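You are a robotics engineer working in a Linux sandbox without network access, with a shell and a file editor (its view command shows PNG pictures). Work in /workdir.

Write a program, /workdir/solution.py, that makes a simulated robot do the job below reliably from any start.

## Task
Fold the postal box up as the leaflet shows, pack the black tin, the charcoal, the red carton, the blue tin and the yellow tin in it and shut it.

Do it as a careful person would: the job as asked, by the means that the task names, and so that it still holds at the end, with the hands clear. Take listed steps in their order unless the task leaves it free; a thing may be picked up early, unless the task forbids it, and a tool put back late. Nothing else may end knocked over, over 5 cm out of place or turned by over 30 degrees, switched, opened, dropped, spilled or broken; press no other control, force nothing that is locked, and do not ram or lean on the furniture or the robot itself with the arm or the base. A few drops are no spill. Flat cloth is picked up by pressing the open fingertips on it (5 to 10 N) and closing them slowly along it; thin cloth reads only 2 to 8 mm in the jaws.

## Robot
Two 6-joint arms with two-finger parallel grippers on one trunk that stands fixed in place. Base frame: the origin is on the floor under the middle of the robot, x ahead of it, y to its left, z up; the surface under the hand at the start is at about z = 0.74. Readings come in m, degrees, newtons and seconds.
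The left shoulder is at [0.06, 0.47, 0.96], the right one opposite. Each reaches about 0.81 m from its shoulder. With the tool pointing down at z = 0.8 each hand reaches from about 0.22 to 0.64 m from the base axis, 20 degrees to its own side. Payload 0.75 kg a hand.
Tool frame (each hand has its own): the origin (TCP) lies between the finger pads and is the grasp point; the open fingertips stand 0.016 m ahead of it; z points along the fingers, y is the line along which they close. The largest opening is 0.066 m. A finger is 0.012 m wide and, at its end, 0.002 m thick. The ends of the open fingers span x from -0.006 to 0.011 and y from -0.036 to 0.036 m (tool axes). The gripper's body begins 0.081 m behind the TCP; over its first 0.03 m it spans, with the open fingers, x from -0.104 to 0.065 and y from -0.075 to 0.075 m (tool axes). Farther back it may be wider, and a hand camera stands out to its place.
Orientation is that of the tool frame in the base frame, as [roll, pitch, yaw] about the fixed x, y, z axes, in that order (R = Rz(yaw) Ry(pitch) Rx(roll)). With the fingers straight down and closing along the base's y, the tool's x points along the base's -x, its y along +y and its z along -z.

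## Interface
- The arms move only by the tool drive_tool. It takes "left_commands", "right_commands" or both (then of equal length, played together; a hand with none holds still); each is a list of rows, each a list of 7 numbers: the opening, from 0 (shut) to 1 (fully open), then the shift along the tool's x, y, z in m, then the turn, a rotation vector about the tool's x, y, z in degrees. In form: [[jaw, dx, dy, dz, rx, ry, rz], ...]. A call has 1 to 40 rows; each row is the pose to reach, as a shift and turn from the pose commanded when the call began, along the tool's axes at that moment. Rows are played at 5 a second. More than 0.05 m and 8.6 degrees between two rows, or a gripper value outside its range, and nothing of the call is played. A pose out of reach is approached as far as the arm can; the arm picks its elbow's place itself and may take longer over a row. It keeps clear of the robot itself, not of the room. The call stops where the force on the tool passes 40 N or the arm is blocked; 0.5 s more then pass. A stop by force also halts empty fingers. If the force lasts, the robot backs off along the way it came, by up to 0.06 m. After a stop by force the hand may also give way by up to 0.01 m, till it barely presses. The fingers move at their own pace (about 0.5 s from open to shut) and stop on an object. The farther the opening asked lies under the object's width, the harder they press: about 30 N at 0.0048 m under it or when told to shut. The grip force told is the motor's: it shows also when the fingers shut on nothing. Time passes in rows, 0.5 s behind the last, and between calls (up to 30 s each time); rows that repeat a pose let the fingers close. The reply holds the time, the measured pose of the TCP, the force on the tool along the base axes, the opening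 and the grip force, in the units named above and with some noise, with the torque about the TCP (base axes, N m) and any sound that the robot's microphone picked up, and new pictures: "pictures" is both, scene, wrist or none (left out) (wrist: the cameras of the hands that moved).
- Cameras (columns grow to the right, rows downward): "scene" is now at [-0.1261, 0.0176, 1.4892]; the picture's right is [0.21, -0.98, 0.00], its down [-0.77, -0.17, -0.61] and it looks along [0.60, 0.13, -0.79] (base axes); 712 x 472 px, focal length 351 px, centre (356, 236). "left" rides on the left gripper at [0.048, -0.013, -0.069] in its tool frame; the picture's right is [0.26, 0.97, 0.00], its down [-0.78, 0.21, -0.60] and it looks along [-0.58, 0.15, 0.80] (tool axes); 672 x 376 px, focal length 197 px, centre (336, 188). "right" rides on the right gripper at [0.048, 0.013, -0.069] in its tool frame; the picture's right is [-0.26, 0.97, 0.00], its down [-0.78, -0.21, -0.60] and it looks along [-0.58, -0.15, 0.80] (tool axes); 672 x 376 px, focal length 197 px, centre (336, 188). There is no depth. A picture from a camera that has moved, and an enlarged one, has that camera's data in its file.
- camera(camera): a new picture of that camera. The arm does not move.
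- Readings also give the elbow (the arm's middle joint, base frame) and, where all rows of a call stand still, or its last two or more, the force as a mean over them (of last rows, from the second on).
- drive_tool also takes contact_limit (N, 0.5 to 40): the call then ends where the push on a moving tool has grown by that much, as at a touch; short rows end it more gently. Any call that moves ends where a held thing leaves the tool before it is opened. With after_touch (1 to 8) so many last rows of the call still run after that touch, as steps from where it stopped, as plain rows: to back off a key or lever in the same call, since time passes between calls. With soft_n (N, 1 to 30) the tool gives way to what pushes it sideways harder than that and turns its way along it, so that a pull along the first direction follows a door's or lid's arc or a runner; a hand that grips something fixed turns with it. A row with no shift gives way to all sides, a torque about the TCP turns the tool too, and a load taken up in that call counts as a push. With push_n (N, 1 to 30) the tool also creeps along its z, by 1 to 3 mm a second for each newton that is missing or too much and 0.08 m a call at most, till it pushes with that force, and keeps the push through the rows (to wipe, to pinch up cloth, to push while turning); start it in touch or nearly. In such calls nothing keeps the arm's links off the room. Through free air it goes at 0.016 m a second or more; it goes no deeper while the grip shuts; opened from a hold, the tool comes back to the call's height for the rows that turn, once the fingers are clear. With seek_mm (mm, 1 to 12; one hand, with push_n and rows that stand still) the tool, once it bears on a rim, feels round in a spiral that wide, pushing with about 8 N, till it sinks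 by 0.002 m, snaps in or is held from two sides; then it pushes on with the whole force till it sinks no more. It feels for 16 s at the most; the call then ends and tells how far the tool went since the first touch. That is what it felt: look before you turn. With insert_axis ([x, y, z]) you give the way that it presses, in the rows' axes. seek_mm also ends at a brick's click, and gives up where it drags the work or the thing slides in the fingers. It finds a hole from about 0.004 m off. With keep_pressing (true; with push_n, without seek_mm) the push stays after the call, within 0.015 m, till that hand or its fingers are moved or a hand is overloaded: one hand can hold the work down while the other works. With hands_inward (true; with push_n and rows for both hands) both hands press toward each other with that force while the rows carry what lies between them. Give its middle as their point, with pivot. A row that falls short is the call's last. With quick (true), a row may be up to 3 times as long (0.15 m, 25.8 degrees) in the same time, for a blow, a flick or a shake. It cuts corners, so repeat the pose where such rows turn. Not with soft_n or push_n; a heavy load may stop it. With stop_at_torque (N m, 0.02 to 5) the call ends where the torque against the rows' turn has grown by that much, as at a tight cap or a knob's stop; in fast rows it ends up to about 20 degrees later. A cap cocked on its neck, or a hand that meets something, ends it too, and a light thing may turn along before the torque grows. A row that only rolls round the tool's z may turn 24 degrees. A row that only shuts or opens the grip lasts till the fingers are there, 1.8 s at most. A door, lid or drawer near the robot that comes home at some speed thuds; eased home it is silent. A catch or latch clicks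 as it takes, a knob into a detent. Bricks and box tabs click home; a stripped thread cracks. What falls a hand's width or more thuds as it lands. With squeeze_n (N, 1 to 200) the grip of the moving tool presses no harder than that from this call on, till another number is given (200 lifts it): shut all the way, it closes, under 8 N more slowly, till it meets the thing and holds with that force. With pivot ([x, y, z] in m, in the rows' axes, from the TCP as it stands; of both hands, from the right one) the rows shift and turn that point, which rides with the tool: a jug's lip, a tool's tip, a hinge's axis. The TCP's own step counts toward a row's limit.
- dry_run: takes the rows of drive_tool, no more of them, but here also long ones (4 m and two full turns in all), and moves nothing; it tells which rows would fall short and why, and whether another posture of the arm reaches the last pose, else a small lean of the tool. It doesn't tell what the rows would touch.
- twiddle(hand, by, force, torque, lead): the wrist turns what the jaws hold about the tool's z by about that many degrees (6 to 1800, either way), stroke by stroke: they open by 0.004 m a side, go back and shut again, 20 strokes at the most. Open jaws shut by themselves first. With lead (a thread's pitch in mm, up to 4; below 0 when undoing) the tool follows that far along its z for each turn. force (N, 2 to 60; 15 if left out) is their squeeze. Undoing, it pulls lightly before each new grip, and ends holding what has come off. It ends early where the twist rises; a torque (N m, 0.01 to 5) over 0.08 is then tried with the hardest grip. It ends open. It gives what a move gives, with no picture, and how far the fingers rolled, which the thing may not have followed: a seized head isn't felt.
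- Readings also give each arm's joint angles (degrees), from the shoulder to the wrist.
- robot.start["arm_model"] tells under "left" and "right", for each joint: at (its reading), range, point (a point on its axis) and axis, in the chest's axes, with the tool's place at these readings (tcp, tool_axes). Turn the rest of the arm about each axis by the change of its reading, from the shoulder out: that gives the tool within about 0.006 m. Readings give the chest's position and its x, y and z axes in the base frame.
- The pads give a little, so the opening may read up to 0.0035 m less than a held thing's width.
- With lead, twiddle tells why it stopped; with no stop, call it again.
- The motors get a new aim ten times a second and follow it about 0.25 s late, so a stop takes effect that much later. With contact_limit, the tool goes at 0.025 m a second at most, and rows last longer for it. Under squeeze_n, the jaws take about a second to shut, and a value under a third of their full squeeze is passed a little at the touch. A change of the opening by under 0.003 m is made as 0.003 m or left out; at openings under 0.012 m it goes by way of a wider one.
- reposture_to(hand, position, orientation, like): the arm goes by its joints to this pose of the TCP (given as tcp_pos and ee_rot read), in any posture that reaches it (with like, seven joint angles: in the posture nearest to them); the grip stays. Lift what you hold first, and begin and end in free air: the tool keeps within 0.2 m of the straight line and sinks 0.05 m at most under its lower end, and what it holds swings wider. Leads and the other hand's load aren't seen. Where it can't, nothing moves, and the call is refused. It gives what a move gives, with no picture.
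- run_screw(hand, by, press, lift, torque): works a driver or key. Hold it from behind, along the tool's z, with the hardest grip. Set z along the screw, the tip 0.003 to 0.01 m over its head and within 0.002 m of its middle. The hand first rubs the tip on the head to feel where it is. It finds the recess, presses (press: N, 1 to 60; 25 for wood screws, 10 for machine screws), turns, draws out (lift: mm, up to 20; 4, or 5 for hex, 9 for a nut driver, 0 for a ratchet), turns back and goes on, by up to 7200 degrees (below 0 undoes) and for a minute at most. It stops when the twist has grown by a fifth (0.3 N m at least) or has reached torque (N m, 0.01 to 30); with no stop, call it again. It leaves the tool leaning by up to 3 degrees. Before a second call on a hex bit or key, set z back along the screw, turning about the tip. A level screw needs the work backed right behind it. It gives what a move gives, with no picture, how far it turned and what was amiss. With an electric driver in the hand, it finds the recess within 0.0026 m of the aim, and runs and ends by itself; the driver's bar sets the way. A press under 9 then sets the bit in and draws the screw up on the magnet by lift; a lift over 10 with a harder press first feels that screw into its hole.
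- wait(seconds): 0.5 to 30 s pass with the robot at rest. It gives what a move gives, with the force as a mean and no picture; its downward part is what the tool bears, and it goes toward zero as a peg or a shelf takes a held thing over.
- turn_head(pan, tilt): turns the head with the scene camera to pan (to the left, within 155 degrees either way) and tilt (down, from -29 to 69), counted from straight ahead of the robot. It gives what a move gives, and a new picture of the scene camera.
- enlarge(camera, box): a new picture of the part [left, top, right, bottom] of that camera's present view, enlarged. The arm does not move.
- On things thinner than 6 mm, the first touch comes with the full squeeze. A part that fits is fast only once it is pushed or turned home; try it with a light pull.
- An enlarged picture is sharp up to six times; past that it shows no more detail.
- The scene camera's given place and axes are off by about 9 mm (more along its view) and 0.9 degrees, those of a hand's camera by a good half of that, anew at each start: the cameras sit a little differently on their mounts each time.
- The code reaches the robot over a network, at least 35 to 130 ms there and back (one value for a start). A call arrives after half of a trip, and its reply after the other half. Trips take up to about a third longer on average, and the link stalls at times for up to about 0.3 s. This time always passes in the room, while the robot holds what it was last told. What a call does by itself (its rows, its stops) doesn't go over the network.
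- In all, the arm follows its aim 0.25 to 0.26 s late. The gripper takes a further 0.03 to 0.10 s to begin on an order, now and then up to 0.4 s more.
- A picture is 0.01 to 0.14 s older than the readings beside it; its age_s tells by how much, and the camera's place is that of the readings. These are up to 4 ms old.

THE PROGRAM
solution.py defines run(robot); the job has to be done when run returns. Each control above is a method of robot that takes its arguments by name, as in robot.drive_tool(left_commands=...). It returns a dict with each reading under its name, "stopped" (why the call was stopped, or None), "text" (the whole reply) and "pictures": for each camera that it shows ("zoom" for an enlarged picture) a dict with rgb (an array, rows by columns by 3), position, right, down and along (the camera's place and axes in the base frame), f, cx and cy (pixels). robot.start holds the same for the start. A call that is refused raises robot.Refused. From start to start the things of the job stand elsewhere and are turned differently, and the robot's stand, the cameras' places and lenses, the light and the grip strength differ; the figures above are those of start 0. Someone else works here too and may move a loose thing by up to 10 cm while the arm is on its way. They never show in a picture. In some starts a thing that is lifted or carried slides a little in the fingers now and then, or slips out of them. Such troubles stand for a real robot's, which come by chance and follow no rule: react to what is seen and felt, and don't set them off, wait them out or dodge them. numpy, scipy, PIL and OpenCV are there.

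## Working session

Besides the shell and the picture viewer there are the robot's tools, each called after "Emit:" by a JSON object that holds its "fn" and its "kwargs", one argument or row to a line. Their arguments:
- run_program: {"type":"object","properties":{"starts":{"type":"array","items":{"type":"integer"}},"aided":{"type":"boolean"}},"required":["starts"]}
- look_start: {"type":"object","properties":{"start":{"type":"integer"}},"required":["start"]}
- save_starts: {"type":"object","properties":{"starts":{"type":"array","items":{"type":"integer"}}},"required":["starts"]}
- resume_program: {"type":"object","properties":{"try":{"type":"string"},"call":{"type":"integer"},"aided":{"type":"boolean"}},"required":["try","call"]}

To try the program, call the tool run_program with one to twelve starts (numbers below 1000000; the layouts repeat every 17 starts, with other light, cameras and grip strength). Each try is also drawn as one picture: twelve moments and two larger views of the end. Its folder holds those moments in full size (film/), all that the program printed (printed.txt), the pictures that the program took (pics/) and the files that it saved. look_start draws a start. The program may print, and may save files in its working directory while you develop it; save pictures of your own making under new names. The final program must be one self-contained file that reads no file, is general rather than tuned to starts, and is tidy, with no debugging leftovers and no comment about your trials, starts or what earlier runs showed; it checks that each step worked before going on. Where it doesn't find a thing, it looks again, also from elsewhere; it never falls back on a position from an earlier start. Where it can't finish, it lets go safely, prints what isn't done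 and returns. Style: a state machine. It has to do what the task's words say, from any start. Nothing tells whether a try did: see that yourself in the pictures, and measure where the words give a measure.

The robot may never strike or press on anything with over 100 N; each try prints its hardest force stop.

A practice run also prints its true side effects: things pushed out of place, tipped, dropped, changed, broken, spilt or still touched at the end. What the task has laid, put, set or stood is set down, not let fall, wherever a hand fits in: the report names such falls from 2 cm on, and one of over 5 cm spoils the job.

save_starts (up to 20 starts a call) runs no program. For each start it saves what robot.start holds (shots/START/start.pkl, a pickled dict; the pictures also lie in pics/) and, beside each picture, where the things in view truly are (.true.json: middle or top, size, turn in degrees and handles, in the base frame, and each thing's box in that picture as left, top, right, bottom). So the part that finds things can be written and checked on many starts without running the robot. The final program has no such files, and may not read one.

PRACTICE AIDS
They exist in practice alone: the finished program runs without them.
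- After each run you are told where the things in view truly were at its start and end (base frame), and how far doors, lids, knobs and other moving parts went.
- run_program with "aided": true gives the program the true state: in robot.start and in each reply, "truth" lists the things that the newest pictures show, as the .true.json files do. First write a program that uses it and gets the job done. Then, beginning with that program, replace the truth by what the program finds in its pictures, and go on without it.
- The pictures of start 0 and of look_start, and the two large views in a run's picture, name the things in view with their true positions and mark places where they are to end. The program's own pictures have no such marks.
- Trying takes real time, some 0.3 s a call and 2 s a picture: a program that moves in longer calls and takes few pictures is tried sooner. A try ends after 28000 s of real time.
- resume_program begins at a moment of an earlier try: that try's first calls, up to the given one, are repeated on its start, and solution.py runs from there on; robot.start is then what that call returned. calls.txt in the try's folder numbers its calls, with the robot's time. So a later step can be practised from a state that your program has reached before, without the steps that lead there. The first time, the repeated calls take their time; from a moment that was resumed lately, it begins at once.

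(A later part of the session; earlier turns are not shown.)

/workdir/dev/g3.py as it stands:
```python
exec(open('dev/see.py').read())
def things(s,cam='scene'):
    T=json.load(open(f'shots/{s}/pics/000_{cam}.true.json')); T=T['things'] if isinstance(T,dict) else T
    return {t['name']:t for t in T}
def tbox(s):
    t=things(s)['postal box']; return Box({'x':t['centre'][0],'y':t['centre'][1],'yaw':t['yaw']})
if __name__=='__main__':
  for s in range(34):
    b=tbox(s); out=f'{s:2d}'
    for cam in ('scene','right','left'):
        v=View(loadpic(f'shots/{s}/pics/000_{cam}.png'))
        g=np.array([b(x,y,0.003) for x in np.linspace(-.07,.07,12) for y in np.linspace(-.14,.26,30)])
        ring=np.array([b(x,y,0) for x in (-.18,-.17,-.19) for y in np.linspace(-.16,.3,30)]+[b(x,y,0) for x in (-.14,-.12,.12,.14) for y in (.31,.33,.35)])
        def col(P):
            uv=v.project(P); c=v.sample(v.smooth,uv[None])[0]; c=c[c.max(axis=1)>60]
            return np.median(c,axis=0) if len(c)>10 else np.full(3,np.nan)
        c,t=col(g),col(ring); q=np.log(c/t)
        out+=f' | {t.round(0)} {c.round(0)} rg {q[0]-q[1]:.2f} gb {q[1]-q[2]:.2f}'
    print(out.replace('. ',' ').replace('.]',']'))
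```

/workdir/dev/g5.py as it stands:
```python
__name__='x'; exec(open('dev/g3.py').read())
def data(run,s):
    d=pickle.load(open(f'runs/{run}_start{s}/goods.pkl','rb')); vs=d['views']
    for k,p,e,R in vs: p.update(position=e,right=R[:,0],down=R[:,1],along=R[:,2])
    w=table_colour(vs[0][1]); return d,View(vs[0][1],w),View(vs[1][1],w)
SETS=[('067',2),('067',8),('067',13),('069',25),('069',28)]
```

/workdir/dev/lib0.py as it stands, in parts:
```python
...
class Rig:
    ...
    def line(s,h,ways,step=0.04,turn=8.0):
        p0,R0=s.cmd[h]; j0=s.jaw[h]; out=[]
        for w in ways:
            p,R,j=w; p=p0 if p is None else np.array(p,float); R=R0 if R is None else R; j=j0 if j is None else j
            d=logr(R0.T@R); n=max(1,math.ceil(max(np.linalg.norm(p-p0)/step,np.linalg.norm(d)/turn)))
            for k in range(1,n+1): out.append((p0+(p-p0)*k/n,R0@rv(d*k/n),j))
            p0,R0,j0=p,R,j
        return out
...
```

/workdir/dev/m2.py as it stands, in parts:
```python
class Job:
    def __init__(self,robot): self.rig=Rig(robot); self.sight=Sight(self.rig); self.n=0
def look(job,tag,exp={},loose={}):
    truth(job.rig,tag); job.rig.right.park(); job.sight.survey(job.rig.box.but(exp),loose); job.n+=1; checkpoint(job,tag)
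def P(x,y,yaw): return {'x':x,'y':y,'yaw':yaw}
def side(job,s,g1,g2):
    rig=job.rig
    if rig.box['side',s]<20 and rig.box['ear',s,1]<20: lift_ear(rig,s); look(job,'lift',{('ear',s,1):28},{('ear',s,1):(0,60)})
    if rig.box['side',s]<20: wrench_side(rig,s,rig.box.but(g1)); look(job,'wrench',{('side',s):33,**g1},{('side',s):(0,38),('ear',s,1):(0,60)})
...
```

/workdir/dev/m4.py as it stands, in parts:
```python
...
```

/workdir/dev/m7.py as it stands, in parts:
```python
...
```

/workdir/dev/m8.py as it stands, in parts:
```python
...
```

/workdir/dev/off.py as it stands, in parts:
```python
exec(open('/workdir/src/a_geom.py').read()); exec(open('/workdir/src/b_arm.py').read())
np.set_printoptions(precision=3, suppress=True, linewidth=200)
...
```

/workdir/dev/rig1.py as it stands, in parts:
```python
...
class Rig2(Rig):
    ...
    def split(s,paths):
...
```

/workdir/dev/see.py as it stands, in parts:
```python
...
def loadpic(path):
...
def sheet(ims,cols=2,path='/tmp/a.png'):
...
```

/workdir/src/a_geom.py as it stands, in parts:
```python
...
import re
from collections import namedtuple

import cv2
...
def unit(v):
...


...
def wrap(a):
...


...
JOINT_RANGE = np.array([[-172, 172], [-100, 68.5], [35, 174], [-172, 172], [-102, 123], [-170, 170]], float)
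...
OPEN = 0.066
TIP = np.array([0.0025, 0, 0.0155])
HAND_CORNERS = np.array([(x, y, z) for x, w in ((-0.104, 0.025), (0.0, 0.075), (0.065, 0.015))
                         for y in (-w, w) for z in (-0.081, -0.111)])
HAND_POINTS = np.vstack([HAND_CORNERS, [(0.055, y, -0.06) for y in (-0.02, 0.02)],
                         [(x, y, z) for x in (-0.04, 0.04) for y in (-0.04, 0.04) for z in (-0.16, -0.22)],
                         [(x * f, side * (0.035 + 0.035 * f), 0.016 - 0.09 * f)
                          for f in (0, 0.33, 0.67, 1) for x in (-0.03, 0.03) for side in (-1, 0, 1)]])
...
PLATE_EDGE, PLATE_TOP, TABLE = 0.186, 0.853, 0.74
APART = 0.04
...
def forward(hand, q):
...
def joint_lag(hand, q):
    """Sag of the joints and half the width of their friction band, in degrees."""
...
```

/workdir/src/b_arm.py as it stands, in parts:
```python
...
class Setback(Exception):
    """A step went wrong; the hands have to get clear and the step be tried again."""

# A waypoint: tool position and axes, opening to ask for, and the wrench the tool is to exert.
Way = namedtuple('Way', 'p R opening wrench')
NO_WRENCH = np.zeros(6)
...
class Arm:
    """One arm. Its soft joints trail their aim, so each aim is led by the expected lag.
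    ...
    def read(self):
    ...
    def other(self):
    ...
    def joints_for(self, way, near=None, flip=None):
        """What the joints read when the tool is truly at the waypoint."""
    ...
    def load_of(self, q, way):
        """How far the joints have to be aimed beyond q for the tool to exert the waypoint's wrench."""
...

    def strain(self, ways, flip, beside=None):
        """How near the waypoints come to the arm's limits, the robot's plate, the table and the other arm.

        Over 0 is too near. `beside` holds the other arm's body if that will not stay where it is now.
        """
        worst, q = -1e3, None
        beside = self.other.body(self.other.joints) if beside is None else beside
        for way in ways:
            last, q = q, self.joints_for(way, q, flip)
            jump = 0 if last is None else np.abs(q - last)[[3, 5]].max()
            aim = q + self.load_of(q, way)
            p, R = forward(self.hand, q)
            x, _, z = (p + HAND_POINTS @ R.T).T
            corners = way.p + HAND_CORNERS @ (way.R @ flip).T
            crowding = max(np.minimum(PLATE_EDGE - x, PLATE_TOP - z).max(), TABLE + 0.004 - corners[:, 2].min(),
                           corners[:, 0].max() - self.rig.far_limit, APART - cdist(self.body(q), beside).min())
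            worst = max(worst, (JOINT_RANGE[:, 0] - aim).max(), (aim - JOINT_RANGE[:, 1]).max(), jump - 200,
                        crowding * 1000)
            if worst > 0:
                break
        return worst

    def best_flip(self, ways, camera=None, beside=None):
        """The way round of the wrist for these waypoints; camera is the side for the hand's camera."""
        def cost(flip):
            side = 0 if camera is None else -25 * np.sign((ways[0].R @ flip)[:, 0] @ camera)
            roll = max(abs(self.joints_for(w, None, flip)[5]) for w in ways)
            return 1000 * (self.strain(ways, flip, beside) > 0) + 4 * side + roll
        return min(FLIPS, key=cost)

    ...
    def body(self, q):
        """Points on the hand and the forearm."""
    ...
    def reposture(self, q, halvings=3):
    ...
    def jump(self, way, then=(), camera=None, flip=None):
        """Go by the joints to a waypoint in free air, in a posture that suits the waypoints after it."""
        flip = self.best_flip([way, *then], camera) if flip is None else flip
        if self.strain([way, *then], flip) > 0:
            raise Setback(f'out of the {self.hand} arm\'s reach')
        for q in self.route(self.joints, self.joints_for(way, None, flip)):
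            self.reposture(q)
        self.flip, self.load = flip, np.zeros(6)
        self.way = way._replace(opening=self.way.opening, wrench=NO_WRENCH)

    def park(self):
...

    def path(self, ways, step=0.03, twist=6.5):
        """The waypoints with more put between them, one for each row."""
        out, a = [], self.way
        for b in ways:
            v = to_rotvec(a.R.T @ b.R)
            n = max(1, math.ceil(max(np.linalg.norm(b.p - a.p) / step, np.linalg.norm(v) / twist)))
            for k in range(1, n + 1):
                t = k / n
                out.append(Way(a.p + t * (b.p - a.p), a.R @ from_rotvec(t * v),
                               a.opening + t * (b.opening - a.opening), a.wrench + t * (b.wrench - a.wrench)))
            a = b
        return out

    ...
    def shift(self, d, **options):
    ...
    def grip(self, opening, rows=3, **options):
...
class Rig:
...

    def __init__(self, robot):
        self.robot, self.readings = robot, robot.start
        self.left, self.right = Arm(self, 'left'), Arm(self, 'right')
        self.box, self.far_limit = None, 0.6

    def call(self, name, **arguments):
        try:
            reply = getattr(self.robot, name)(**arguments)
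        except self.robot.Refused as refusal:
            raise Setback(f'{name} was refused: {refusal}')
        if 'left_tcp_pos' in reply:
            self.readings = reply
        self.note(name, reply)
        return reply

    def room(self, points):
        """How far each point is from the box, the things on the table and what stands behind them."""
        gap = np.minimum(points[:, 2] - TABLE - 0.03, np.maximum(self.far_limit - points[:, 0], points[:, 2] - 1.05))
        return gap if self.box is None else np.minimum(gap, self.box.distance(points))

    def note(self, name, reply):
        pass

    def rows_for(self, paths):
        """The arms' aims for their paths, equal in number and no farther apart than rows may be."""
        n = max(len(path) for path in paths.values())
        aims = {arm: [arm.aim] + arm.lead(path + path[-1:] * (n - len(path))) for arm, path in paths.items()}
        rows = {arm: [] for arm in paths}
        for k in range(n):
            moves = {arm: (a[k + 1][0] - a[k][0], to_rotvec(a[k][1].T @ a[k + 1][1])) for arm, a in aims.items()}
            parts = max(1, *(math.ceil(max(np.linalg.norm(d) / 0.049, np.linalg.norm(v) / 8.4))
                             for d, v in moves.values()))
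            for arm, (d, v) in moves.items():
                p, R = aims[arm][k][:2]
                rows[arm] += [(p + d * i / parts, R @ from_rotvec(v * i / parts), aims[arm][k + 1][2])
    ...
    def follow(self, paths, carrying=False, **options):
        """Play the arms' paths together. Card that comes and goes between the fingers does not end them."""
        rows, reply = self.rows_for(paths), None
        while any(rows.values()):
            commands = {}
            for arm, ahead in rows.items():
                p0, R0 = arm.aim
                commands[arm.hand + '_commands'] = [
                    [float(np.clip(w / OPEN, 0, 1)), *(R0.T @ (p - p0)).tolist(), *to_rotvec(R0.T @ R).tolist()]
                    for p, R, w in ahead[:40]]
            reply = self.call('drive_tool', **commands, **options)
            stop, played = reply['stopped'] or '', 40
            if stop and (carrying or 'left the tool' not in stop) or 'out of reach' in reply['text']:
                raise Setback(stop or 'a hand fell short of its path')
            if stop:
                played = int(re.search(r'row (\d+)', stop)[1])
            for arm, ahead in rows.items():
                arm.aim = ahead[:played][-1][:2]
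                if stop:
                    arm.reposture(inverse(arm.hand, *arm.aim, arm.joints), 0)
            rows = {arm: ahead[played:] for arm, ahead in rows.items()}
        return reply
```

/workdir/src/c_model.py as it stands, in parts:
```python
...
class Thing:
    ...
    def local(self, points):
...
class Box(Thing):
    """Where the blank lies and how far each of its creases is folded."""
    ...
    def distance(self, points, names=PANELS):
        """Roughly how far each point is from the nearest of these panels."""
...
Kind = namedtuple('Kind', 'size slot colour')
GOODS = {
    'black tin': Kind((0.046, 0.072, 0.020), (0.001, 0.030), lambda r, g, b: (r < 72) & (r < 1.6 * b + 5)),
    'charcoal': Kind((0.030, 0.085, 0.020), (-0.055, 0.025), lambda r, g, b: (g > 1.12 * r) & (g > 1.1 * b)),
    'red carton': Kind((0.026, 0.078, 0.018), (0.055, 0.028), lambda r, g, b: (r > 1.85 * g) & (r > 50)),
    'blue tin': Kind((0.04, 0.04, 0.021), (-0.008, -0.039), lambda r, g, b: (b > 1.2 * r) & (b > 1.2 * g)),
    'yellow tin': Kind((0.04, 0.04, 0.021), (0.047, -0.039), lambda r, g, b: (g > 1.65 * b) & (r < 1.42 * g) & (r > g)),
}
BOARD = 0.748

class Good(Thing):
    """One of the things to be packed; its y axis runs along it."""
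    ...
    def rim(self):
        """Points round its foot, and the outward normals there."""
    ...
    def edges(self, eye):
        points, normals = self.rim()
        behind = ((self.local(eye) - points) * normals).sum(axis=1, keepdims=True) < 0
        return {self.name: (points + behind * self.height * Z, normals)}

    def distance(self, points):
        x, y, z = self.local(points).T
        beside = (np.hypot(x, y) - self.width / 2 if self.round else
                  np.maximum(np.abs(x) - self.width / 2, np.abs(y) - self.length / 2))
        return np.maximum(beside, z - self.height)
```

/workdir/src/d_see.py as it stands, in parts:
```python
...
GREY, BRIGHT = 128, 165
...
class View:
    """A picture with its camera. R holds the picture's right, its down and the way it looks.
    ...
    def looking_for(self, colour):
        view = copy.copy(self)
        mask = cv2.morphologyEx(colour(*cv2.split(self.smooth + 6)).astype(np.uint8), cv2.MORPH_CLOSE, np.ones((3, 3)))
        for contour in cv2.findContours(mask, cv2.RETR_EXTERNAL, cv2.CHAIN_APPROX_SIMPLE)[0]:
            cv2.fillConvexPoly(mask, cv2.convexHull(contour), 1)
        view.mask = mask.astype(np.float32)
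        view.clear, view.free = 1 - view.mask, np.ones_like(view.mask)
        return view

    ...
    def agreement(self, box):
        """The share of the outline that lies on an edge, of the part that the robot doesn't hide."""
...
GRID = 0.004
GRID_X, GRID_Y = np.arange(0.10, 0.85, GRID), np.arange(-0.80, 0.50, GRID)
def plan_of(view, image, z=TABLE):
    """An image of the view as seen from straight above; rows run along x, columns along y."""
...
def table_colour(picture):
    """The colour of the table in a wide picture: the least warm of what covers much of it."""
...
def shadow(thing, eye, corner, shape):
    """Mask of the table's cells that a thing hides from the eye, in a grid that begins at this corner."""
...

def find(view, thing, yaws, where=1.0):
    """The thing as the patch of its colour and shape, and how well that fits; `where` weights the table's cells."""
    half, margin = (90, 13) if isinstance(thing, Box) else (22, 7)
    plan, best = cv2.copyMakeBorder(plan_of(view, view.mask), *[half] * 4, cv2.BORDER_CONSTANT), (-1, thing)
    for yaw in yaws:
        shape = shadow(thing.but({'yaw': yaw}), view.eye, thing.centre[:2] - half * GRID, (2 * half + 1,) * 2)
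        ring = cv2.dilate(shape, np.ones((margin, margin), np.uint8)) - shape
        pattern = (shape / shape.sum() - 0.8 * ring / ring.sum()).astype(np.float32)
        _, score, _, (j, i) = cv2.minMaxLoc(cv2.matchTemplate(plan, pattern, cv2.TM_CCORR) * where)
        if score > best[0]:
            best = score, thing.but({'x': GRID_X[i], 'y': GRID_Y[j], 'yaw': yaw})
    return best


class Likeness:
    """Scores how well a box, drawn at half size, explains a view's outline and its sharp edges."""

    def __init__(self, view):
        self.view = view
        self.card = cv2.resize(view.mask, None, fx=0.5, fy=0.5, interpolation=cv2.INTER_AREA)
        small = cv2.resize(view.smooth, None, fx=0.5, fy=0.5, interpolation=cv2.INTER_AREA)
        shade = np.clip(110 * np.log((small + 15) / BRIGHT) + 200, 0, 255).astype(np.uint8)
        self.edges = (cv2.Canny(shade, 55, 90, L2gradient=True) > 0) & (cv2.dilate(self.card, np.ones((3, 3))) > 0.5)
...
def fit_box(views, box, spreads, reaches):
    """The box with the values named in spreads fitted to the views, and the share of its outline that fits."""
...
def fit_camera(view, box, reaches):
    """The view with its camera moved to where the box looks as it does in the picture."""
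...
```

View /tmp/a.png

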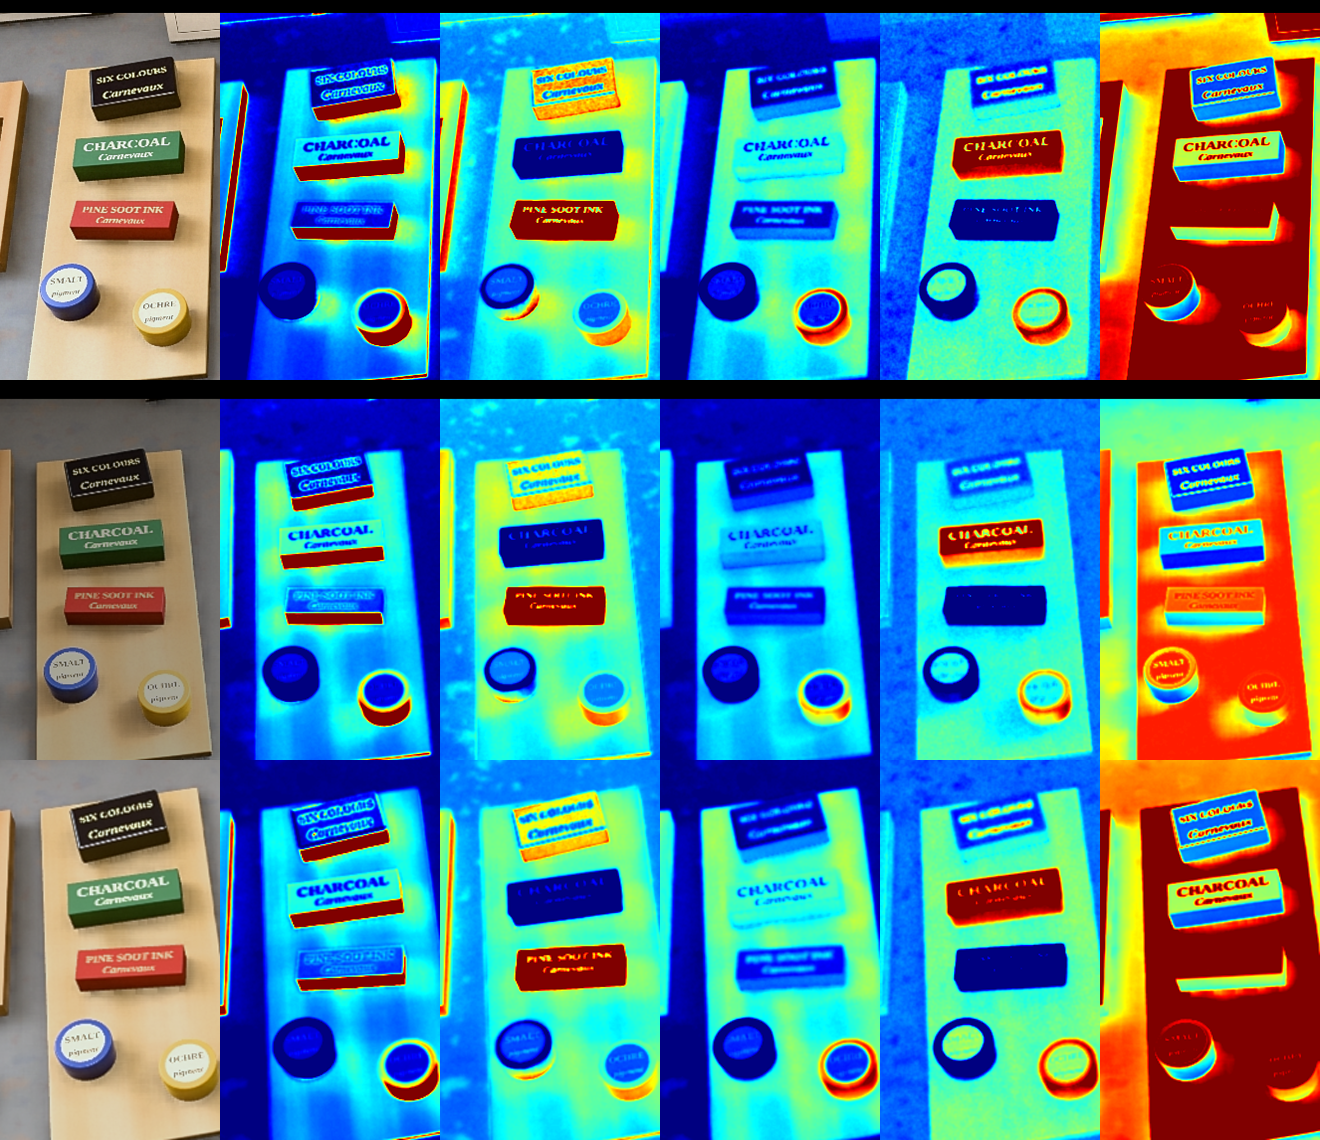

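```bash
cd /workdir && python3 - <<'E'
p='src/c_model.py'; s=open(p).read()
old=s[s.index("GOODS = {"):s.index("BOARD = 0.748")]
new='''GOODS = {
    'black tin': Kind((0.046, 0.072, 0.020), (0.001, 0.030), lambda r, g, b: (r < 66) & (g < 1.08 * r) & (r < 1.55 * g)),
    'charcoal': Kind((0.030, 0.085, 0.020), (-0.055, 0.025), lambda r, g, b: (g > 1.12 * r) & (g > 1.1 * b)),
    'red carton': Kind((0.026, 0.078, 0.018), (0.055, 0.028), lambda r, g, b: (r > 1.75 * g) & (r > 40)),
    'blue tin': Kind((0.04, 0.04, 0.021), (-0.008, -0.039), lambda r, g, b: (b > 1.2 * r) & (b > 1.2 * g)),
    'yellow tin': Kind((0.04, 0.04, 0.021), (0.047, -0.039), lambda r, g, b: (1.93 * g > b + r + 12) & (r > g)),
}
'''
s=s.replace(old,new)
old=s[s.index("        points, normals = self.rim()\n        behind"):s.index("    def distance(self, points):\n        x, y, z")]
new='''        """The outline against what lies round it. A round tin's wall mirrors the ground, so its lid has to do."""
        points, normals = self.rim()
        facing = normals @ unit(self.local(eye) * (1, 1, 0))
        if self.round:
            return {self.name: (points[facing < 0.3] + self.height * Z, normals[facing < 0.3])}
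        return {self.name: (points + np.outer(facing < 0, self.height * Z), normals)}

'''
s=s.replace(old,new)
open(p,'w').write(s)
p='src/d_see.py'; s=open(p).read()
s=s.replace('''def find(view, thing, yaws, where=1.0):
    """The thing as the patch of its colour and shape, and how well that fits; `where` weights the table's cells."""
''','''def find(view, thing, yaws, range_=9.0):
    """How well the best patch of a thing's colour and shape fits, and the thing there. Far patches count less."""
''')
s=s.replace("    for yaw in yaws:\n        shape = shadow(thing","    where = 1 / (1 + (np.hypot(GRID_X[:, None] - thing['x'], GRID_Y - thing['y']) / range_) ** 2)\n    for yaw in yaws:\n        shape = shadow(thing")
open(p,'w').write(s)
E
cat > dev/g6.py <<'E'
exec(open('dev/g5.py').read())
for run,s in SETS:
    d,w,z=data(run,s); off=Box(d['box']).centre-tbox(s).centre; out=f'{s:2d}'
    for n in GOODS:
        v=z.looking_for(GOODS[n].colour); t=d['T'][n]
        g=Good({'name':n,'x':.42,'y':.12,'z':BOARD,'yaw':0}); sc,g=find(v,g,[0] if g.round else range(-90,90,10),0.4)
        g,sh=fit_box([v],g,{'x':.01,'y':.01,'yaw':8},(8,5,3,2,2))
        out+=f" | {sc:.2f} {v.agreement(g):.2f} {((g.centre-t['centre']-off)[:2]*1000).round()} {wrap(g['yaw']-t['yaw']-90):.0f}"
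    print(out)
for s in range(34):
    p=loadpic(f'shots/{s}/pics/000_scene.png'); z=View(p,table_colour(p)); T=things(s); out=f'{s:2d}'
    for n in GOODS:
        if n not in T: out+=' |   --    '; continue
        g=Good({'name':n,'x':.42,'y':.12,'z':BOARD,'yaw':0}); sc,g=find(z.looking_for(GOODS[n].colour),g,[0] if g.round else range(-90,90,10),0.4)
        e=np.linalg.norm((g.centre-T[n]['centre'])[:2]); out+=f" | {sc:.2f} {'ok  ' if e<.04 else 'BAD '}"
    if 'BAD' in out or s%6==0: print(out)
E
python3 dev/g6.py
```

```text
 2 | 0.72 0.45 [ 2. -2.] 0 | 0.81 0.87 [ 2. -3.] 1 | 0.82 0.88 [ 2. -2.] 2 | 0.56 0.81 [ 3. -3.] 1 | 0.75 0.70 [ 2. -1.] 1
 8 | 0.70 0.66 [ 2. -4.] 0 | 0.84 0.89 [ 1. -4.] 0 | 0.83 0.88 [ 1. -5.] -2 | 0.70 0.81 [ 1. -4.] 0 | 0.73 0.81 [ 1. -3.] 0
13 | 0.79 0.69 [ 3. -4.] -0 | 0.91 0.89 [ 2. -6.] -0 | 0.86 0.89 [ 2. -5.] 1 | 0.66 0.81 [ 2. -4.] -1 | 0.72 0.81 [ 1. -3.] -1
25 | 0.72 0.66 [ 1. -4.] 0 | 0.84 0.87 [ 0. -5.] 1 | 0.79 0.87 [ 0. -5.] -2 | 0.70 0.81 [-0. -5.] 0 | 0.71 0.68 [ 0. -3.] 0
28 | 0.75 0.67 [ 4. -5.] -1 | 0.82 0.87 [ 3. -6.] -3 | 0.82 0.89 [ 4. -4.] 1 | 0.63 0.81 [ 5. -3.] -2 | 0.71 0.75 [ 4. -2.] -2
 0 | 0.70 ok   | 0.76 ok   | 0.73 ok   | 0.30 ok   | 0.70 BAD 
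 2 | 0.28 BAD  | 0.65 ok   | 0.70 ok   | 0.12 BAD  | 0.66 BAD 
 3 | 0.55 ok   | 0.72 ok   | 0.75 ok   | 0.49 ok   | 0.70 BAD 
 4 | 0.63 ok   | 0.69 ok   | 0.68 ok   | 0.36 ok   | 0.69 BAD 
 6 | 0.28 BAD  | 0.77 ok   | 0.75 ok   | 0.35 ok   | 0.67 BAD 
 7 | 0.28 BAD  | 0.75 ok   | 0.79 ok   | 0.41 ok   | 0.73 ok  
 8 | 0.44 BAD  | 0.77 ok   | 0.81 ok   | 0.45 ok   | 0.65 BAD 
 9 | 0.42 BAD  | 0.73 ok   | 0.74 ok   | 0.34 ok   | 0.69 ok  
11 | 0.53 ok   | 0.73 ok   | 0.68 ok   | 0.20 ok   | 0.68 BAD 
12 | 0.67 ok   | 0.78 ok   | 0.84 ok   | 0.60 ok   | 0.85 ok  
13 | 0.35 BAD  | 0.82 ok   | 0.85 ok   | 0.55 ok   | 0.56 ok  
16 | 0.66 ok   | 0.73 ok   | 0.71 ok   | 0.31 ok   | 0.69 BAD 
17 | 0.69 ok   | 0.71 ok   | 0.71 ok   | 0.21 ok   | 0.68 BAD 
18 | 0.69 ok   | 0.77 ok   | 0.72 ok   | 0.46 ok   | 0.70 ok  
19 | 0.66 ok   | 0.74 ok   | 0.74 ok   | 0.50 ok   | 0.52 BAD 
20 | 0.48 ok   | 0.75 ok   | 0.81 ok   | 0.35 ok   | 0.76 BAD 
23 | 0.38 BAD  | 0.71 ok   | 0.77 ok   | 0.19 ok   | 0.69 BAD 
24 | 0.78 ok   | 0.82 ok   | 0.84 ok   | 0.56 ok   | 0.80 ok  
25 | 0.34 BAD  | 0.48 ok   | 0.67 ok   | 0.34 ok   | 0.69 BAD 
26 | 0.66 ok   | 0.71 ok   | 0.68 ok   | 0.27 ok   | 0.69 BAD 
28 | 0.44 ok   | 0.71 ok   | 0.71 ok   | 0.13 ok   | 0.68 BAD 
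30 | 0.72 ok   | 0.74 ok   | 0.79 ok   | 0.28 ok   | 0.69 BAD 
31 | 0.40 BAD  | 0.76 ok   | 0.77 ok   | 0.53 ok   | 0.46 ok  
32 | 0.31 ok   | 0.72 ok   | 0.44 ok   | 0.17 ok   | 0.15 BAD 
```

```bash
cd /workdir && python3 - <<'E'
p='src/c_model.py'; s=open(p).read()
s=s.replace("""    'yellow tin': Kind((0.04, 0.04, 0.021), (0.047, -0.039), lambda r, g, b: (1.93 * g > b + r + 12) & (r > g)),""",
"""    'yellow tin': Kind((0.04, 0.04, 0.021), (0.047, -0.039),
                       lambda r, g, b: (1.93 * g > b + r + 12) & (r > g) & (g > 1.42 * b)),""")
open(p,'w').write(s)
p='src/d_see.py'; s=open(p).read()
s=s.replace("""            cv2.fillConvexPoly(mask, cv2.convexHull(contour), 1)
""","""            if cv2.minEnclosingCircle(contour)[1] < 0.06 * self.f:
                cv2.fillConvexPoly(mask, cv2.convexHull(contour), 1)
""")
open(p,'w').write(s)
E
python3 dev/g6.py | cut -c1-130 | grep -v "^ 0\|^12\|^18\|^24\|^30" ; cat > dev/g7.py <<'E'
exec(open('dev/g5.py').read())
ims=[]
for run,s in SETS[:4]:
    d,w,z=data(run,s); P=plan_of(w,w.smooth); ims.append(cv2.resize(P.clip(0,255).astype(np.uint8)[::-1,::-1,::-1].copy(),None,fx=2.1,fy=2.1))
sheet(ims,2)
E
python3 dev/g7.py
```

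```text
 2 | 0.72 0.45 [ 2. -2.] 0 | 0.81 0.87 [ 2. -3.] 1 | 0.82 0.88 [ 2. -2.] 2 | 0.56 0.81 [ 3. -3.] 1 | 0.74 0.70 [ 2. -1.] 1
 8 | 0.70 0.66 [ 2. -4.] 0 | 0.84 0.89 [ 1. -4.] 0 | 0.83 0.88 [ 1. -5.] -2 | 0.70 0.81 [ 1. -4.] 0 | 0.73 0.81 [ 1. -3.] 0
13 | 0.79 0.69 [ 3. -4.] -0 | 0.91 0.89 [ 2. -6.] -0 | 0.86 0.89 [ 2. -5.] 1 | 0.66 0.81 [ 2. -4.] -1 | 0.72 0.81 [ 1. -3.] -1
25 | 0.72 0.66 [ 1. -4.] 0 | 0.84 0.87 [ 0. -5.] 1 | 0.79 0.87 [ 0. -5.] -2 | 0.70 0.81 [-0. -5.] 0 | 0.71 0.68 [ 0. -3.] 0
28 | 0.75 0.67 [ 4. -5.] -1 | 0.82 0.87 [ 3. -6.] -3 | 0.82 0.89 [ 4. -4.] 1 | 0.63 0.81 [ 5. -3.] -2 | 0.69 0.75 [ 4. -2.] -2
 2 | 0.62 ok   | 0.65 ok   | 0.70 ok   | 0.13 BAD  | 0.57 BAD 
 6 | 0.69 ok   | 0.77 ok   | 0.75 ok   | 0.35 ok   | 0.62 ok  
11 | 0.60 ok   | 0.73 ok   | 0.68 ok   | 0.20 ok   | 0.36 BAD 
19 | 0.66 ok   | 0.74 ok   | 0.74 ok   | 0.50 ok   | 0.37 BAD 
20 | 0.58 ok   | 0.75 ok   | 0.81 ok   | 0.35 ok   | 0.77 BAD 
25 | 0.50 BAD  | 0.48 ok   | 0.67 ok   | 0.34 ok   | 0.25 ok  
28 | 0.46 BAD  | 0.71 ok   | 0.71 ok   | 0.13 ok   | 0.28 ok  
32 | 0.32 BAD  | 0.72 ok   | 0.44 ok   | 0.17 ok   | 0.15 BAD 
```

View /tmp/a.png

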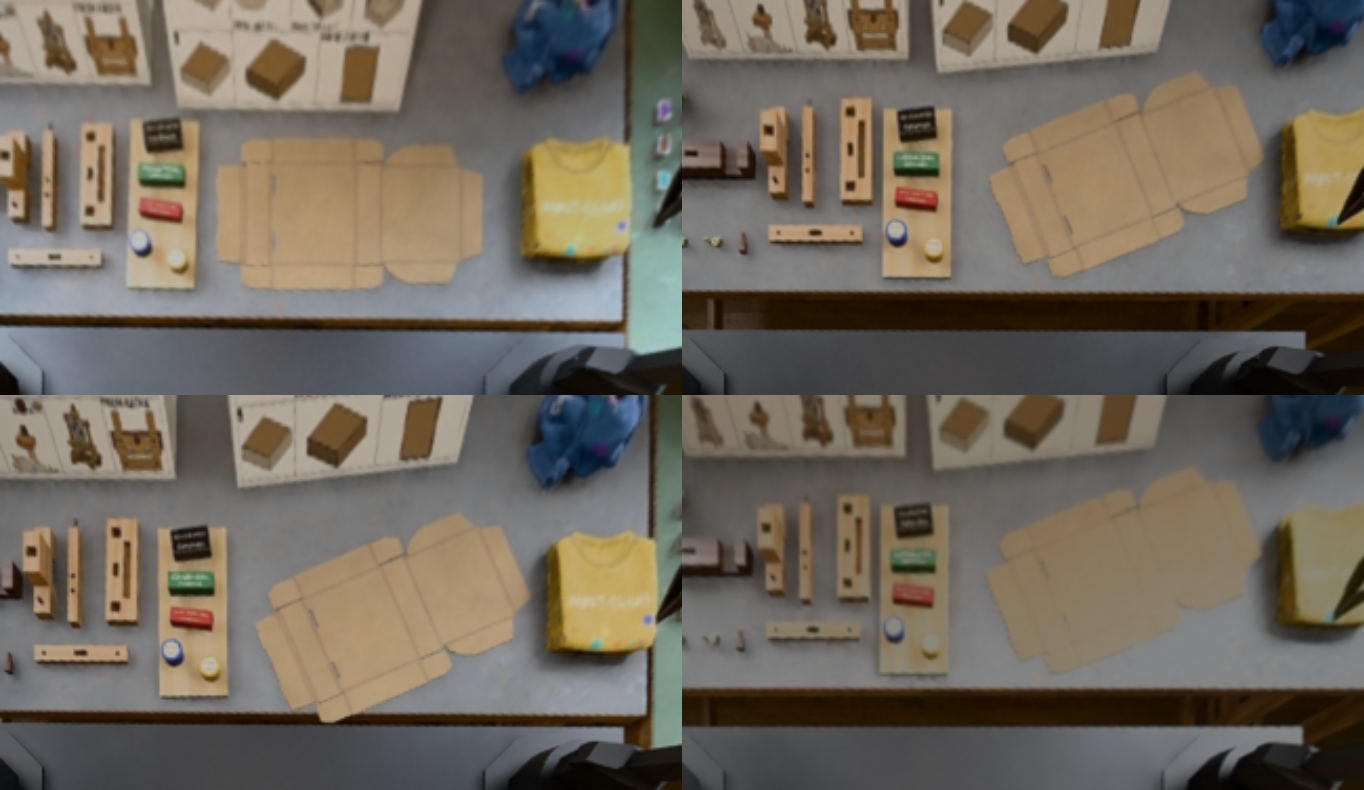

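```bash
cd /workdir
cat dev/m2.py dev/m3.py dev/m4.py dev/m7.py dev/m8.py | grep -v "^class Job\|def __init__"; grep -h "survey" runs/05[0-7]_start3/printed.txt runs/06[0-6]_start3/printed.txt | cut -c1-200 | tail -50
```

```text
def look(job,tag,exp={},loose={}):
    truth(job.rig,tag); job.rig.right.park(); job.sight.survey(job.rig.box.but(exp),loose); job.n+=1; checkpoint(job,tag)
def P(x,y,yaw): return {'x':x,'y':y,'yaw':yaw}
def side(job,s,g1,g2):
    rig=job.rig
    if rig.box['side',s]<20 and rig.box['ear',s,1]<20: lift_ear(rig,s); look(job,'lift',{('ear',s,1):28},{('ear',s,1):(0,60)})
    if rig.box['side',s]<20: wrench_side(rig,s,rig.box.but(g1)); look(job,'wrench',{('side',s):33,**g1},{('side',s):(0,38),('ear',s,1):(0,60)})
    if rig.box['side',s]<42: fold_side(rig,s,rig.box); look(job,'raise',{('side',s):55},{('side',s):(42,110),('ear',s,1):(-5,60)})
    if rig.box['side',s]<70: fold_side(rig,s,rig.box.but(g2)); look(job,'fold',{('side',s):83,**g2},{('side',s):(10,110),('ear',s,1):(-5,60)})
def run(robot):
    job=begin(robot); rig,sight=job.rig,job.sight; rig.far_limit=0.63
    side(job,1,P(0.44,-0.175,180),P(0.385,-0.175,163))
    side(job,-1,P(0.375,-0.175,163),P(0.41,-0.15,180))
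def trial(job,s,dip,sq,F,pitch=0):
    rig=job.rig; arm,box=rig.right,rig.box
    arm.move(shifted(ear_lift_way(box,s,pitch,-4),0.008*Z),step=0.015,squeeze_n=200)
    pin=arm.land(1); level=math.degrees(math.asin((CARD+dip)/OPEN))
    way=lambda lean,opening=OPEN,force=F,ask=None: ear_lift_way(box,s,pitch,lean,opening,force,ask,pin)
    arm.move(way(-3,force=8),way(-1,force=14),way(1,force=F),way(level),way(level))
    d0=(arm.tip(1)-arm.tip(-1))[2]*1000; f0=arm.reading('contact_force')[2]
    arm.move(*[way(level,w,ask=0.03) for w in (0.064,0.063,0.062,0.062,0.062,0.062)],squeeze_n=sq)
    w0=arm.opening; f1=arm.reading('contact_force')[2]; A=((arm.tip(1)-pin)@box.R*1000).round(1); gap=max(0.003,w0+0.0015-EAR_LENGTH)
    def raised(angle,opening=None,force=F,ask=0.03):
        along,up=gap+EAR_LENGTH*cos(angle),EAR_LENGTH*sin(angle)
        return way(level-1-math.degrees(math.atan2(up,along)),opening or math.hypot(along,up),force,ask)
    e=None
    if w0>0.05:
        arm.move(*[raised(a) for a in steps(0,13,3)]); job.sight.close_up(box(s*0.12,0.1)[None],40); e=rig.T['postal box %s back ear'%('right' if s>0 else 'left')]['now']
    w1=arm.opening
    print(f'dip {dip*1000:.1f} sq {sq} F {F}: d {d0:.1f} Fz {f0:.0f}/{f1:.0f} w {w0*1000:.1f} A {A} -> w {w1*1000:.1f} ear {e}')
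    arm.move(raised(3,force=8),shifted(raised(0,OPEN,0,OPEN),0.004*Z),shifted(raised(0,OPEN,0,OPEN),0.03*Z))
    rig.box=job.sight.read_box(job.sight.view_of(box),box,{})
def run(robot):
    job=begin(robot); rig,sight=job.rig,job.sight; rig.far_limit=0.63
    top,*rest=ear_lift_ways(rig.box,1,0); rig.right.jump(top,rest,camera=rig.box.x)
    for sq,F in ((13,22),(9,22),(7,18)):
        for dip in (0.9,0.4,-0.1,-0.6,-1.1): trial(job,1,dip/1000,sq,F)
def P(x,y,yaw): return {'x':x,'y':y,'yaw':yaw}
def look(job,tag,exp={},loose={}):
    truth(job.rig,tag); job.rig.right.park(); job.rig.left.park(); job.sight.survey(job.rig.box.but(exp),loose); job.n+=1; checkpoint(job,tag)
def run(robot):
    job=begin(robot); rig,sight=job.rig,job.sight
    if rig.box['front']<30:
        sweep_front(rig); look(job,'sweep',{'front':54,'top':50,'inner':7},{'front':(0,90),'top':(0,90)})
        if rig.box['front']<30: return
        g=P(0.40,-0.14,180); carry(rig,rig.box.but(g)); look(job,'carry',g)
    sight.survey(rig.box.but({'front':51,'top':51,'inner':7}),{'front':(0,90),'top':(0,90)})
    tuck_front(rig); look(job,'tuck',{'front':90,'top':90,'inner':90},{'front':(35,90)})
def P(x,y,yaw): return {'x':x,'y':y,'yaw':yaw}
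def look(job,tag,exp={},loose={}):
    truth(job.rig,tag); job.rig.right.park(); job.rig.left.park(); job.sight.survey(job.rig.box.but(exp),loose); job.n+=1; checkpoint(job,tag)
def run(robot):
    job=begin(robot); rig,sight=job.rig,job.sight
    if rig.box['back']<30:
        raise_lid(rig); look(job,'raise',{'back':47,'lid':11},{'back':(0,90),'lid':(0,40)})
        if rig.box['back']<30: return
    for s in (NEAR,FAR):
        if rig.box['wing',s]<50:
            if s==FAR: g=P(0.385,-0.12,160); carry(rig,rig.box.but(g)); look(job,'carry',g)
            twist(rig,*plan_wing(rig,rig.box,s)); look(job,'wing',{('wing',s):90},{'back':(20,90),('wing',s):(0,110)})
    twist(rig,*plan_flap(rig,rig.box)); look(job,'flap',{'flap':65},{'back':(20,90),'flap':(0,110)})
def P(x,y,yaw): return {'x':x,'y':y,'yaw':yaw}
def look(job,tag,exp={},loose={}):
    truth(job.rig,tag); job.rig.right.park(); job.rig.left.park(); job.sight.survey(job.rig.box.but(exp),loose); job.n+=1; checkpoint(job,tag)
def run(robot):
    job=begin(robot); rig,sight=job.rig,job.sight
    if rig.box['yaw']%360<170: g=P(0.38,-0.09,185); carry(rig,rig.box.but(g)); look(job,'carry',g)
    shut_lid(rig); rig.call('wait',seconds=10); look(job,'shut',{'back':90,'lid':90,'flap':90},{'back':(40,90),'lid':(30,92)})
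[174] survey t=247.0 true [0.381, -0.177] 163, est [ 0.381 -0.178] 163.4, sideF=/54, earFb=/22
[192] survey t=280.2 true [0.412, -0.152] -180, est [ 0.411 -0.153] -179.6, sideF=/82, earFb=/-5
[212] survey t=313.6 true [0.413, -0.154] 180, est [ 0.412 -0.156] -179.7, sideN=82.2/85, earNb=83.8/84, sideF=84.0/82
[225] survey t=338.3 true [0.413, -0.154] -180, est [ 0.412 -0.155] -179.5, earFb=/80
[238] survey t=355.4 true [0.369, -0.189] 180, est [ 0.368 -0.19 ] 179.9
[260] survey t=393.0 true [0.374, -0.191] -179, est [ 0.374 -0.192] -178.9, earFf=/81
[281] survey t=431.3 true [0.373, -0.191] 179, est [ 0.372 -0.192] 179.7, earNf=/85
[300] survey t=468.8 true [0.37, -0.192] 179, est [ 0.37  -0.193] 179.5, front=/82, top=/39, inner=/2
[310] survey t=482.1 true [0.4, -0.139] 180, est [ 0.399 -0.14 ] -179.7
[336] survey t=514.8 true [0.398, -0.138] 180, est [ 0.397 -0.139] -179.7, front=/90, top=/90, inner=/90
[301] survey t=468.8 true [0.371, -0.192] 179, est [ 0.371 -0.193] 179.4, front=/84, top=/42, inner=/2
[313] survey t=482.2 true [0.399, -0.139] 180, est [ 0.398 -0.14 ] 179.9
[340] survey t=517.0 true [0.404, -0.134] 179, est [ 0.404 -0.135] 178.9, front=/90, top=/90, inner=/90, sideF=/80
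[346] survey t=540.6 true [0.397, -0.14] 179, est [ 0.395 -0.141] 179.9, front=/91, top=/85, inner=/95, sideF=/85
[359] survey t=555.3 true [0.396, -0.139] 179, est [ 0.394 -0.14 ] 179.8, front=/87, top=/90, inner=/90
[371] survey t=568.5 true [0.385, -0.118] 162, est [ 0.383 -0.119] 162.5
[391] survey t=605.3 true [0.386, -0.116] 161, est [ 0.384 -0.118] 161.7, front=/90, back=/37, lid=/3, flap=18.7/0
[371] survey t=568.6 true [0.37, -0.118] 162, est [ 0.369 -0.12 ] 162.0
    truth(job.rig,tag); job.rig.right.park(); job.rig.left.park(); job.sight.survey(job.rig.box.but(exp),loose); job.n+=1; checkpoint(job,tag)
  File "solution.py", line 1549, in survey
    b=_survey(self,box,loose); told(self.rig,'survey',b); return b
  File "solution.py", line 891, in survey
[381] survey t=592.9 true [0.395, -0.135] 179, est [ 0.392 -0.137] 179.3, back=/46, lid=/9, flap=1.4/0
[405] survey t=637.6 true [0.394, -0.135] 178, est [ 0.392 -0.137] 178.3, back=/43, flap=-4.6/0, wingN=/87
[418] survey t=654.7 true [0.383, -0.117] 159, est [ 0.381 -0.119] 158.5
[442] survey t=697.5 true [0.381, -0.114] 158, est [ 0.379 -0.116] 158.4, front=/90, back=/41, lid=/7, earNb=/85, wingF=/95
[466] survey t=740.1 true [0.383, -0.112] 158, est [ 0.381 -0.114] 158.5, flap=65.5/61, wingF=/93
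[482] survey t=758.0 true [0.378, -0.089] -176, est [ 0.376 -0.093] -175.7, wingN=/89
[509] survey t=815.7 true [0.377, -0.096] -176, est [ 0.375 -0.099] -175.6, back=/90, lid=/91, flap=/90
```

```bash
cd /workdir && python3 - <<'E'
# ---- table map
p='src/d_see.py'; s=open(p).read()
s=s.replace('''class Likeness:''','''class Table:
    """The table's near edge, the foot of the leaflet behind it, and a map of what lies between them."""

    def __init__(self, view, blank, goods):
        plan = plan_of(view, view.smooth) + 4
        r, g, b = cv2.split(np.log(plan / GREY))
        steps_ = cv2.Canny(np.clip(110 * np.log(plan / BRIGHT) + 200, 0, 255).astype(np.uint8), 35, 60, L2gradient=True)
        plain = (np.abs(r - b) < 0.15) & (np.abs(r - g) < 0.1) & (g > -1) & (steps_ == 0) & (GRID_X > 0.21)[:, None]
        covered = cv2.dilate(shadow(blank, view.eye, (GRID_X[0], GRID_Y[0]), plain.shape), np.ones((5, 5), np.uint8))
        plain = cv2.morphologyEx(plain.astype(np.uint8), cv2.MORPH_OPEN, np.ones((3, 3), np.uint8))
        _, parts = cv2.connectedComponents(plain | covered, connectivity=4)
        free = parts == parts[self.cells(blank.centre)]
        ahead = free[:, (GRID_Y > -0.45) & (GRID_Y < 0.2) & free.any(axis=0)]
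        self.edge = np.median(GRID_X[ahead.argmax(axis=0)]) - GRID
        ends = GRID_X[::-1][ahead[::-1].argmax(axis=0)]
        self.back = np.percentile(ends[ends >= min(ends.max(), max(good['x'] for good in goods) + 0.04)], 10)
        free = cv2.morphologyEx(free.astype(np.uint8), cv2.MORPH_CLOSE, np.ones((4, 4), np.uint8))
        free[(GRID_X < self.edge + 0.015) | (GRID_X > self.back + 0.02)] = 1
        self.apart = GRID * cv2.distanceTransform(free, cv2.DIST_L2, 5)
        self.height = np.full(free.shape, 0.055)
        for good in goods:
            self.height[np.hypot(GRID_X[:, None] - good['x'], GRID_Y - good['y']) < 0.15] = 0.03

    @staticmethod
    def cells(points):
        return tuple(np.clip(np.round((points[..., k] - axis[0]) / GRID).astype(int), 0, len(axis) - 1)
                     for k, axis in enumerate((GRID_X, GRID_Y)))

    def behind(self, points):
        """How far each point is from the leaflet, which leans back."""
        return self.back + 0.2 * (points[:, 2] - TABLE) - points[:, 0]

    def gap(self, points):
        """How far each point is from what lies on the table."""
        cells = self.cells(points)
        above = points[:, 2] - TABLE - self.height[cells]
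        return np.where(self.apart[cells] > 0, np.maximum(self.apart[cells] - GRID, above), above)


class Likeness:''')
open(p,'w').write(s)

# ---- arm
p='src/b_arm.py'; s=open(p).read()
old=s[s.index("    def strain(self"):s.index("    def best_flip")]
new='''    def strain(self, ways, flip, beside=None):
        """How near the waypoints come to the arm's limits, the robot's plate, the table and the other arm.

        Over 0 is too near. `beside` holds the other arm's body if that will not stay where it is now.
        """
        worst, q = -1e3, None
        beside = self.other.body(self.other.joints) if beside is None else beside
        for way in ways:
            last, q = q, self.joints_for(way, q, flip)
            jump = 0 if last is None else np.abs(q - last)[[3, 5]].max()
            worst = max(worst, (JOINT_RANGE[:, 0] - q).max(), (q - JOINT_RANGE[:, 1]).max(), jump - 200)
            if worst > 0:
                break
            aim = q + self.load_of(q, way)
            p, R = forward(self.hand, q)
            x, _, z = (p + HAND_POINTS @ R.T).T
            crowding = max(np.minimum(PLATE_EDGE - x, PLATE_TOP - z).max(), -self.rig.leeway(way, flip),
                           APART - cdist(self.body(q), beside).min())
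            worst = max(worst, (JOINT_RANGE[:, 0] - aim).max(), (aim - JOINT_RANGE[:, 1]).max(), crowding * 1000)
            if worst > 0:
                break
        return worst

'''
s=s.replace(old,new)
s=s.replace("Way = namedtuple('Way', 'p R opening wrench')","Way = namedtuple('Way', 'p R opening wrench picking', defaults=[False])")
s=s.replace("# A waypoint: tool position and axes, opening to ask for, and the wrench the tool is to exert.",
 "# A waypoint: tool position and axes, opening to ask for, the wrench the tool is to exert,\n# and whether it is meant to go in among the things on the table.")
old=s[s.index("    def __init__(self, robot):\n        self.robot, self.readings"):s.index("    def note(self")]
new='''    def __init__(self, robot):
        self.robot, self.readings = robot, robot.start
        self.left, self.right = Arm(self, 'left'), Arm(self, 'right')
        self.box, self.table, self.trail, self.clicks = None, None, [], 0

    def call(self, name, **arguments):
        try:
            reply = getattr(self.robot, name)(**arguments)
        except self.robot.Refused as refusal:
            raise Setback(f'{name} was refused: {refusal}')
        if 'left_tcp_pos' in reply:
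            self.readings = reply
        self.clicks += sum(line.count('click') for line in reply['text'].splitlines() if 'heard' in line)
        self.note(name, reply)  # dev
        return reply

    def room(self, points):
        """How far each point is from the box, the things on the table and what stands behind them."""
        gap = points[:, 2] - TABLE - 0.03
        if self.table is not None:
            gap = np.min([gap, self.table.gap(points), np.maximum(self.table.behind(points), points[:, 2] - 1.05)], axis=0)
        return gap if self.box is None else np.minimum(gap, self.box.distance(points))

    def leeway(self, way, flip):
        """The least room between a hand and the table with its things. Low fingertips need the table under them."""
        points = way.p + HAND_POINTS @ (way.R @ flip).T
        least = points[:len(HAND_CORNERS), 2].min() - TABLE - 0.004
        if self.table is None:
            return least
        tips = way.p + np.array([TIP + Y * side * way.opening / 2 for side in (-1, 1)]) @ way.R.T
        return min(least, self.table.behind(points).min(), least if way.picking else self.table.gap(points).min(),
                   np.maximum(tips[:, 0] - self.table.edge - 0.008, tips[:, 2] - TABLE - 0.0036).min() + 1e-4)

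'''
s=s.replace(old,new)
s=s.replace("    def note(self, name, reply):\n        pass\n\n","")
s=s.replace("""        rows, reply = self.rows_for(paths), None
""","""        self.trail.append({arm: [arm.way, *path] for arm, path in paths.items()})
        rows, reply = self.rows_for(paths), None
""")
s+='''
    def back_out(self):
        """Take the hands back the way they came, which also sets down and lets go of what they hold."""
        trail, arms = self.trail, (self.left, self.right)
        for arm in arms:
            arm.settle()
        for paths in trail[-1:]:
            for arm, path in paths.items():
                del path[1 + min(range(len(path)), key=lambda k: np.linalg.norm(path[k].p - arm.way.p)):]
        try:
            for paths in trail[::-1]:
                self.follow({arm: [way._replace(wrench=NO_WRENCH) for way in path[::-1]] for arm, path in paths.items()},
                            squeeze_n=200)
        except Setback:
            for arm in arms:
                arm.let_go()
        self.trail = []
'''
s=s.replace('''    def path(self, ways''','''    def settle(self):
        """After a stop, take the pose that the arm has got to as its aim."""
        self.way, self.load = self.here, np.zeros(6)
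        q = self.joints
        with suppress(Setback):
            self.reposture(q - joint_lag(self.hand, q)[0], 0)

    def let_go(self):
        for move in (lambda: self.grip(min(OPEN, self.opening + 0.02), squeeze_n=200),
                     lambda: self.shift(0.04 * Z - 0.04 * self.way.R[:, 2])):
            with suppress(Setback):
                self.settle()
                move()

    def path(self, ways''')
s=s.replace("""        self.flip, self.load = flip, np.zeros(6)
""","""        self.flip, self.load = flip, np.zeros(6)
        self.rig.trail = [paths for paths in self.rig.trail if self not in paths]
""")
open(p,'w').write(s)
p='src/a_geom.py'; s=open(p).read()
s=s.replace("from collections import namedtuple\n","from collections import Counter, namedtuple\nfrom contextlib import suppress\nfrom functools import partial\n")
open(p,'w').write(s)
E
cat > dev/g7.py <<'E'
exec(open('dev/g5.py').read())
ims=[]
for run,s in SETS:
    d,w,z=data(run,s); box=Box(d['box']); goods=[Good({'name':n,'x':d['T'][n]['centre'][0],'y':d['T'][n]['centre'][1],'yaw':0}) for n in GOODS]
    t=Table(w,box,goods); print(s,t.edge,t.back)
    P=plan_of(w,w.smooth); P[t.apart==0]*=(1.5,.6,.6); P[int((t.edge-.1)/GRID)]=255; P[int((t.back-.1)/GRID)]=255
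    ims.append(cv2.resize(P.clip(0,255).astype(np.uint8)[::-1,::-1,::-1].copy(),None,fx=1.5,fy=1.5))
for s in (22,32,9,5,21,27,16):
    p=loadpic(f'shots/{s}/pics/000_scene.png'); w=View(p,table_colour(p)); T=things(s); sc,box=find(w,Box({'x':.4,'y':-.15,'yaw':0}),range(0,360,4))
    box=fit_box([w],box,{'x':.02,'y':.02,'yaw':5},(6,4,3))[0]; w=fit_camera(w,tbox(s),(15,10,6,4,3,2))
    t=Table(w,tbox(s),[Good({'name':n,'x':T[n]['centre'][0],'y':T[n]['centre'][1],'yaw':0}) for n in GOODS if n in T]); print(s,t.edge,t.back)
    P=plan_of(w,w.smooth); P[t.apart==0]*=(1.5,.6,.6); P[int((t.edge-.1)/GRID)]=255; P[int((t.back-.1)/GRID)]=255
    ims.append(cv2.resize(P.clip(0,255).astype(np.uint8)[::-1,::-1,::-1].copy(),None,fx=1.5,fy=1.5))
sheet(ims,3)
E
python3 dev/g7.py
```

```text
2 0.24400000000000013 0.6240000000000004
8 0.29600000000000015 0.7004000000000005
13 0.24400000000000013 0.6760000000000005
25 0.29200000000000015 0.7040000000000005
28 0.2080000000000001 0.6280000000000004
22 0.2120000000000001 0.5880000000000004
32 0.2480000000000001 0.6280000000000004
9 0.2080000000000001 0.5880000000000004
5 0.22400000000000012 0.5880000000000004
21 0.2480000000000001 0.6440000000000005
27 0.2080000000000001 0.6040000000000004
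16 0.2080000000000001 0.6276000000000005
```

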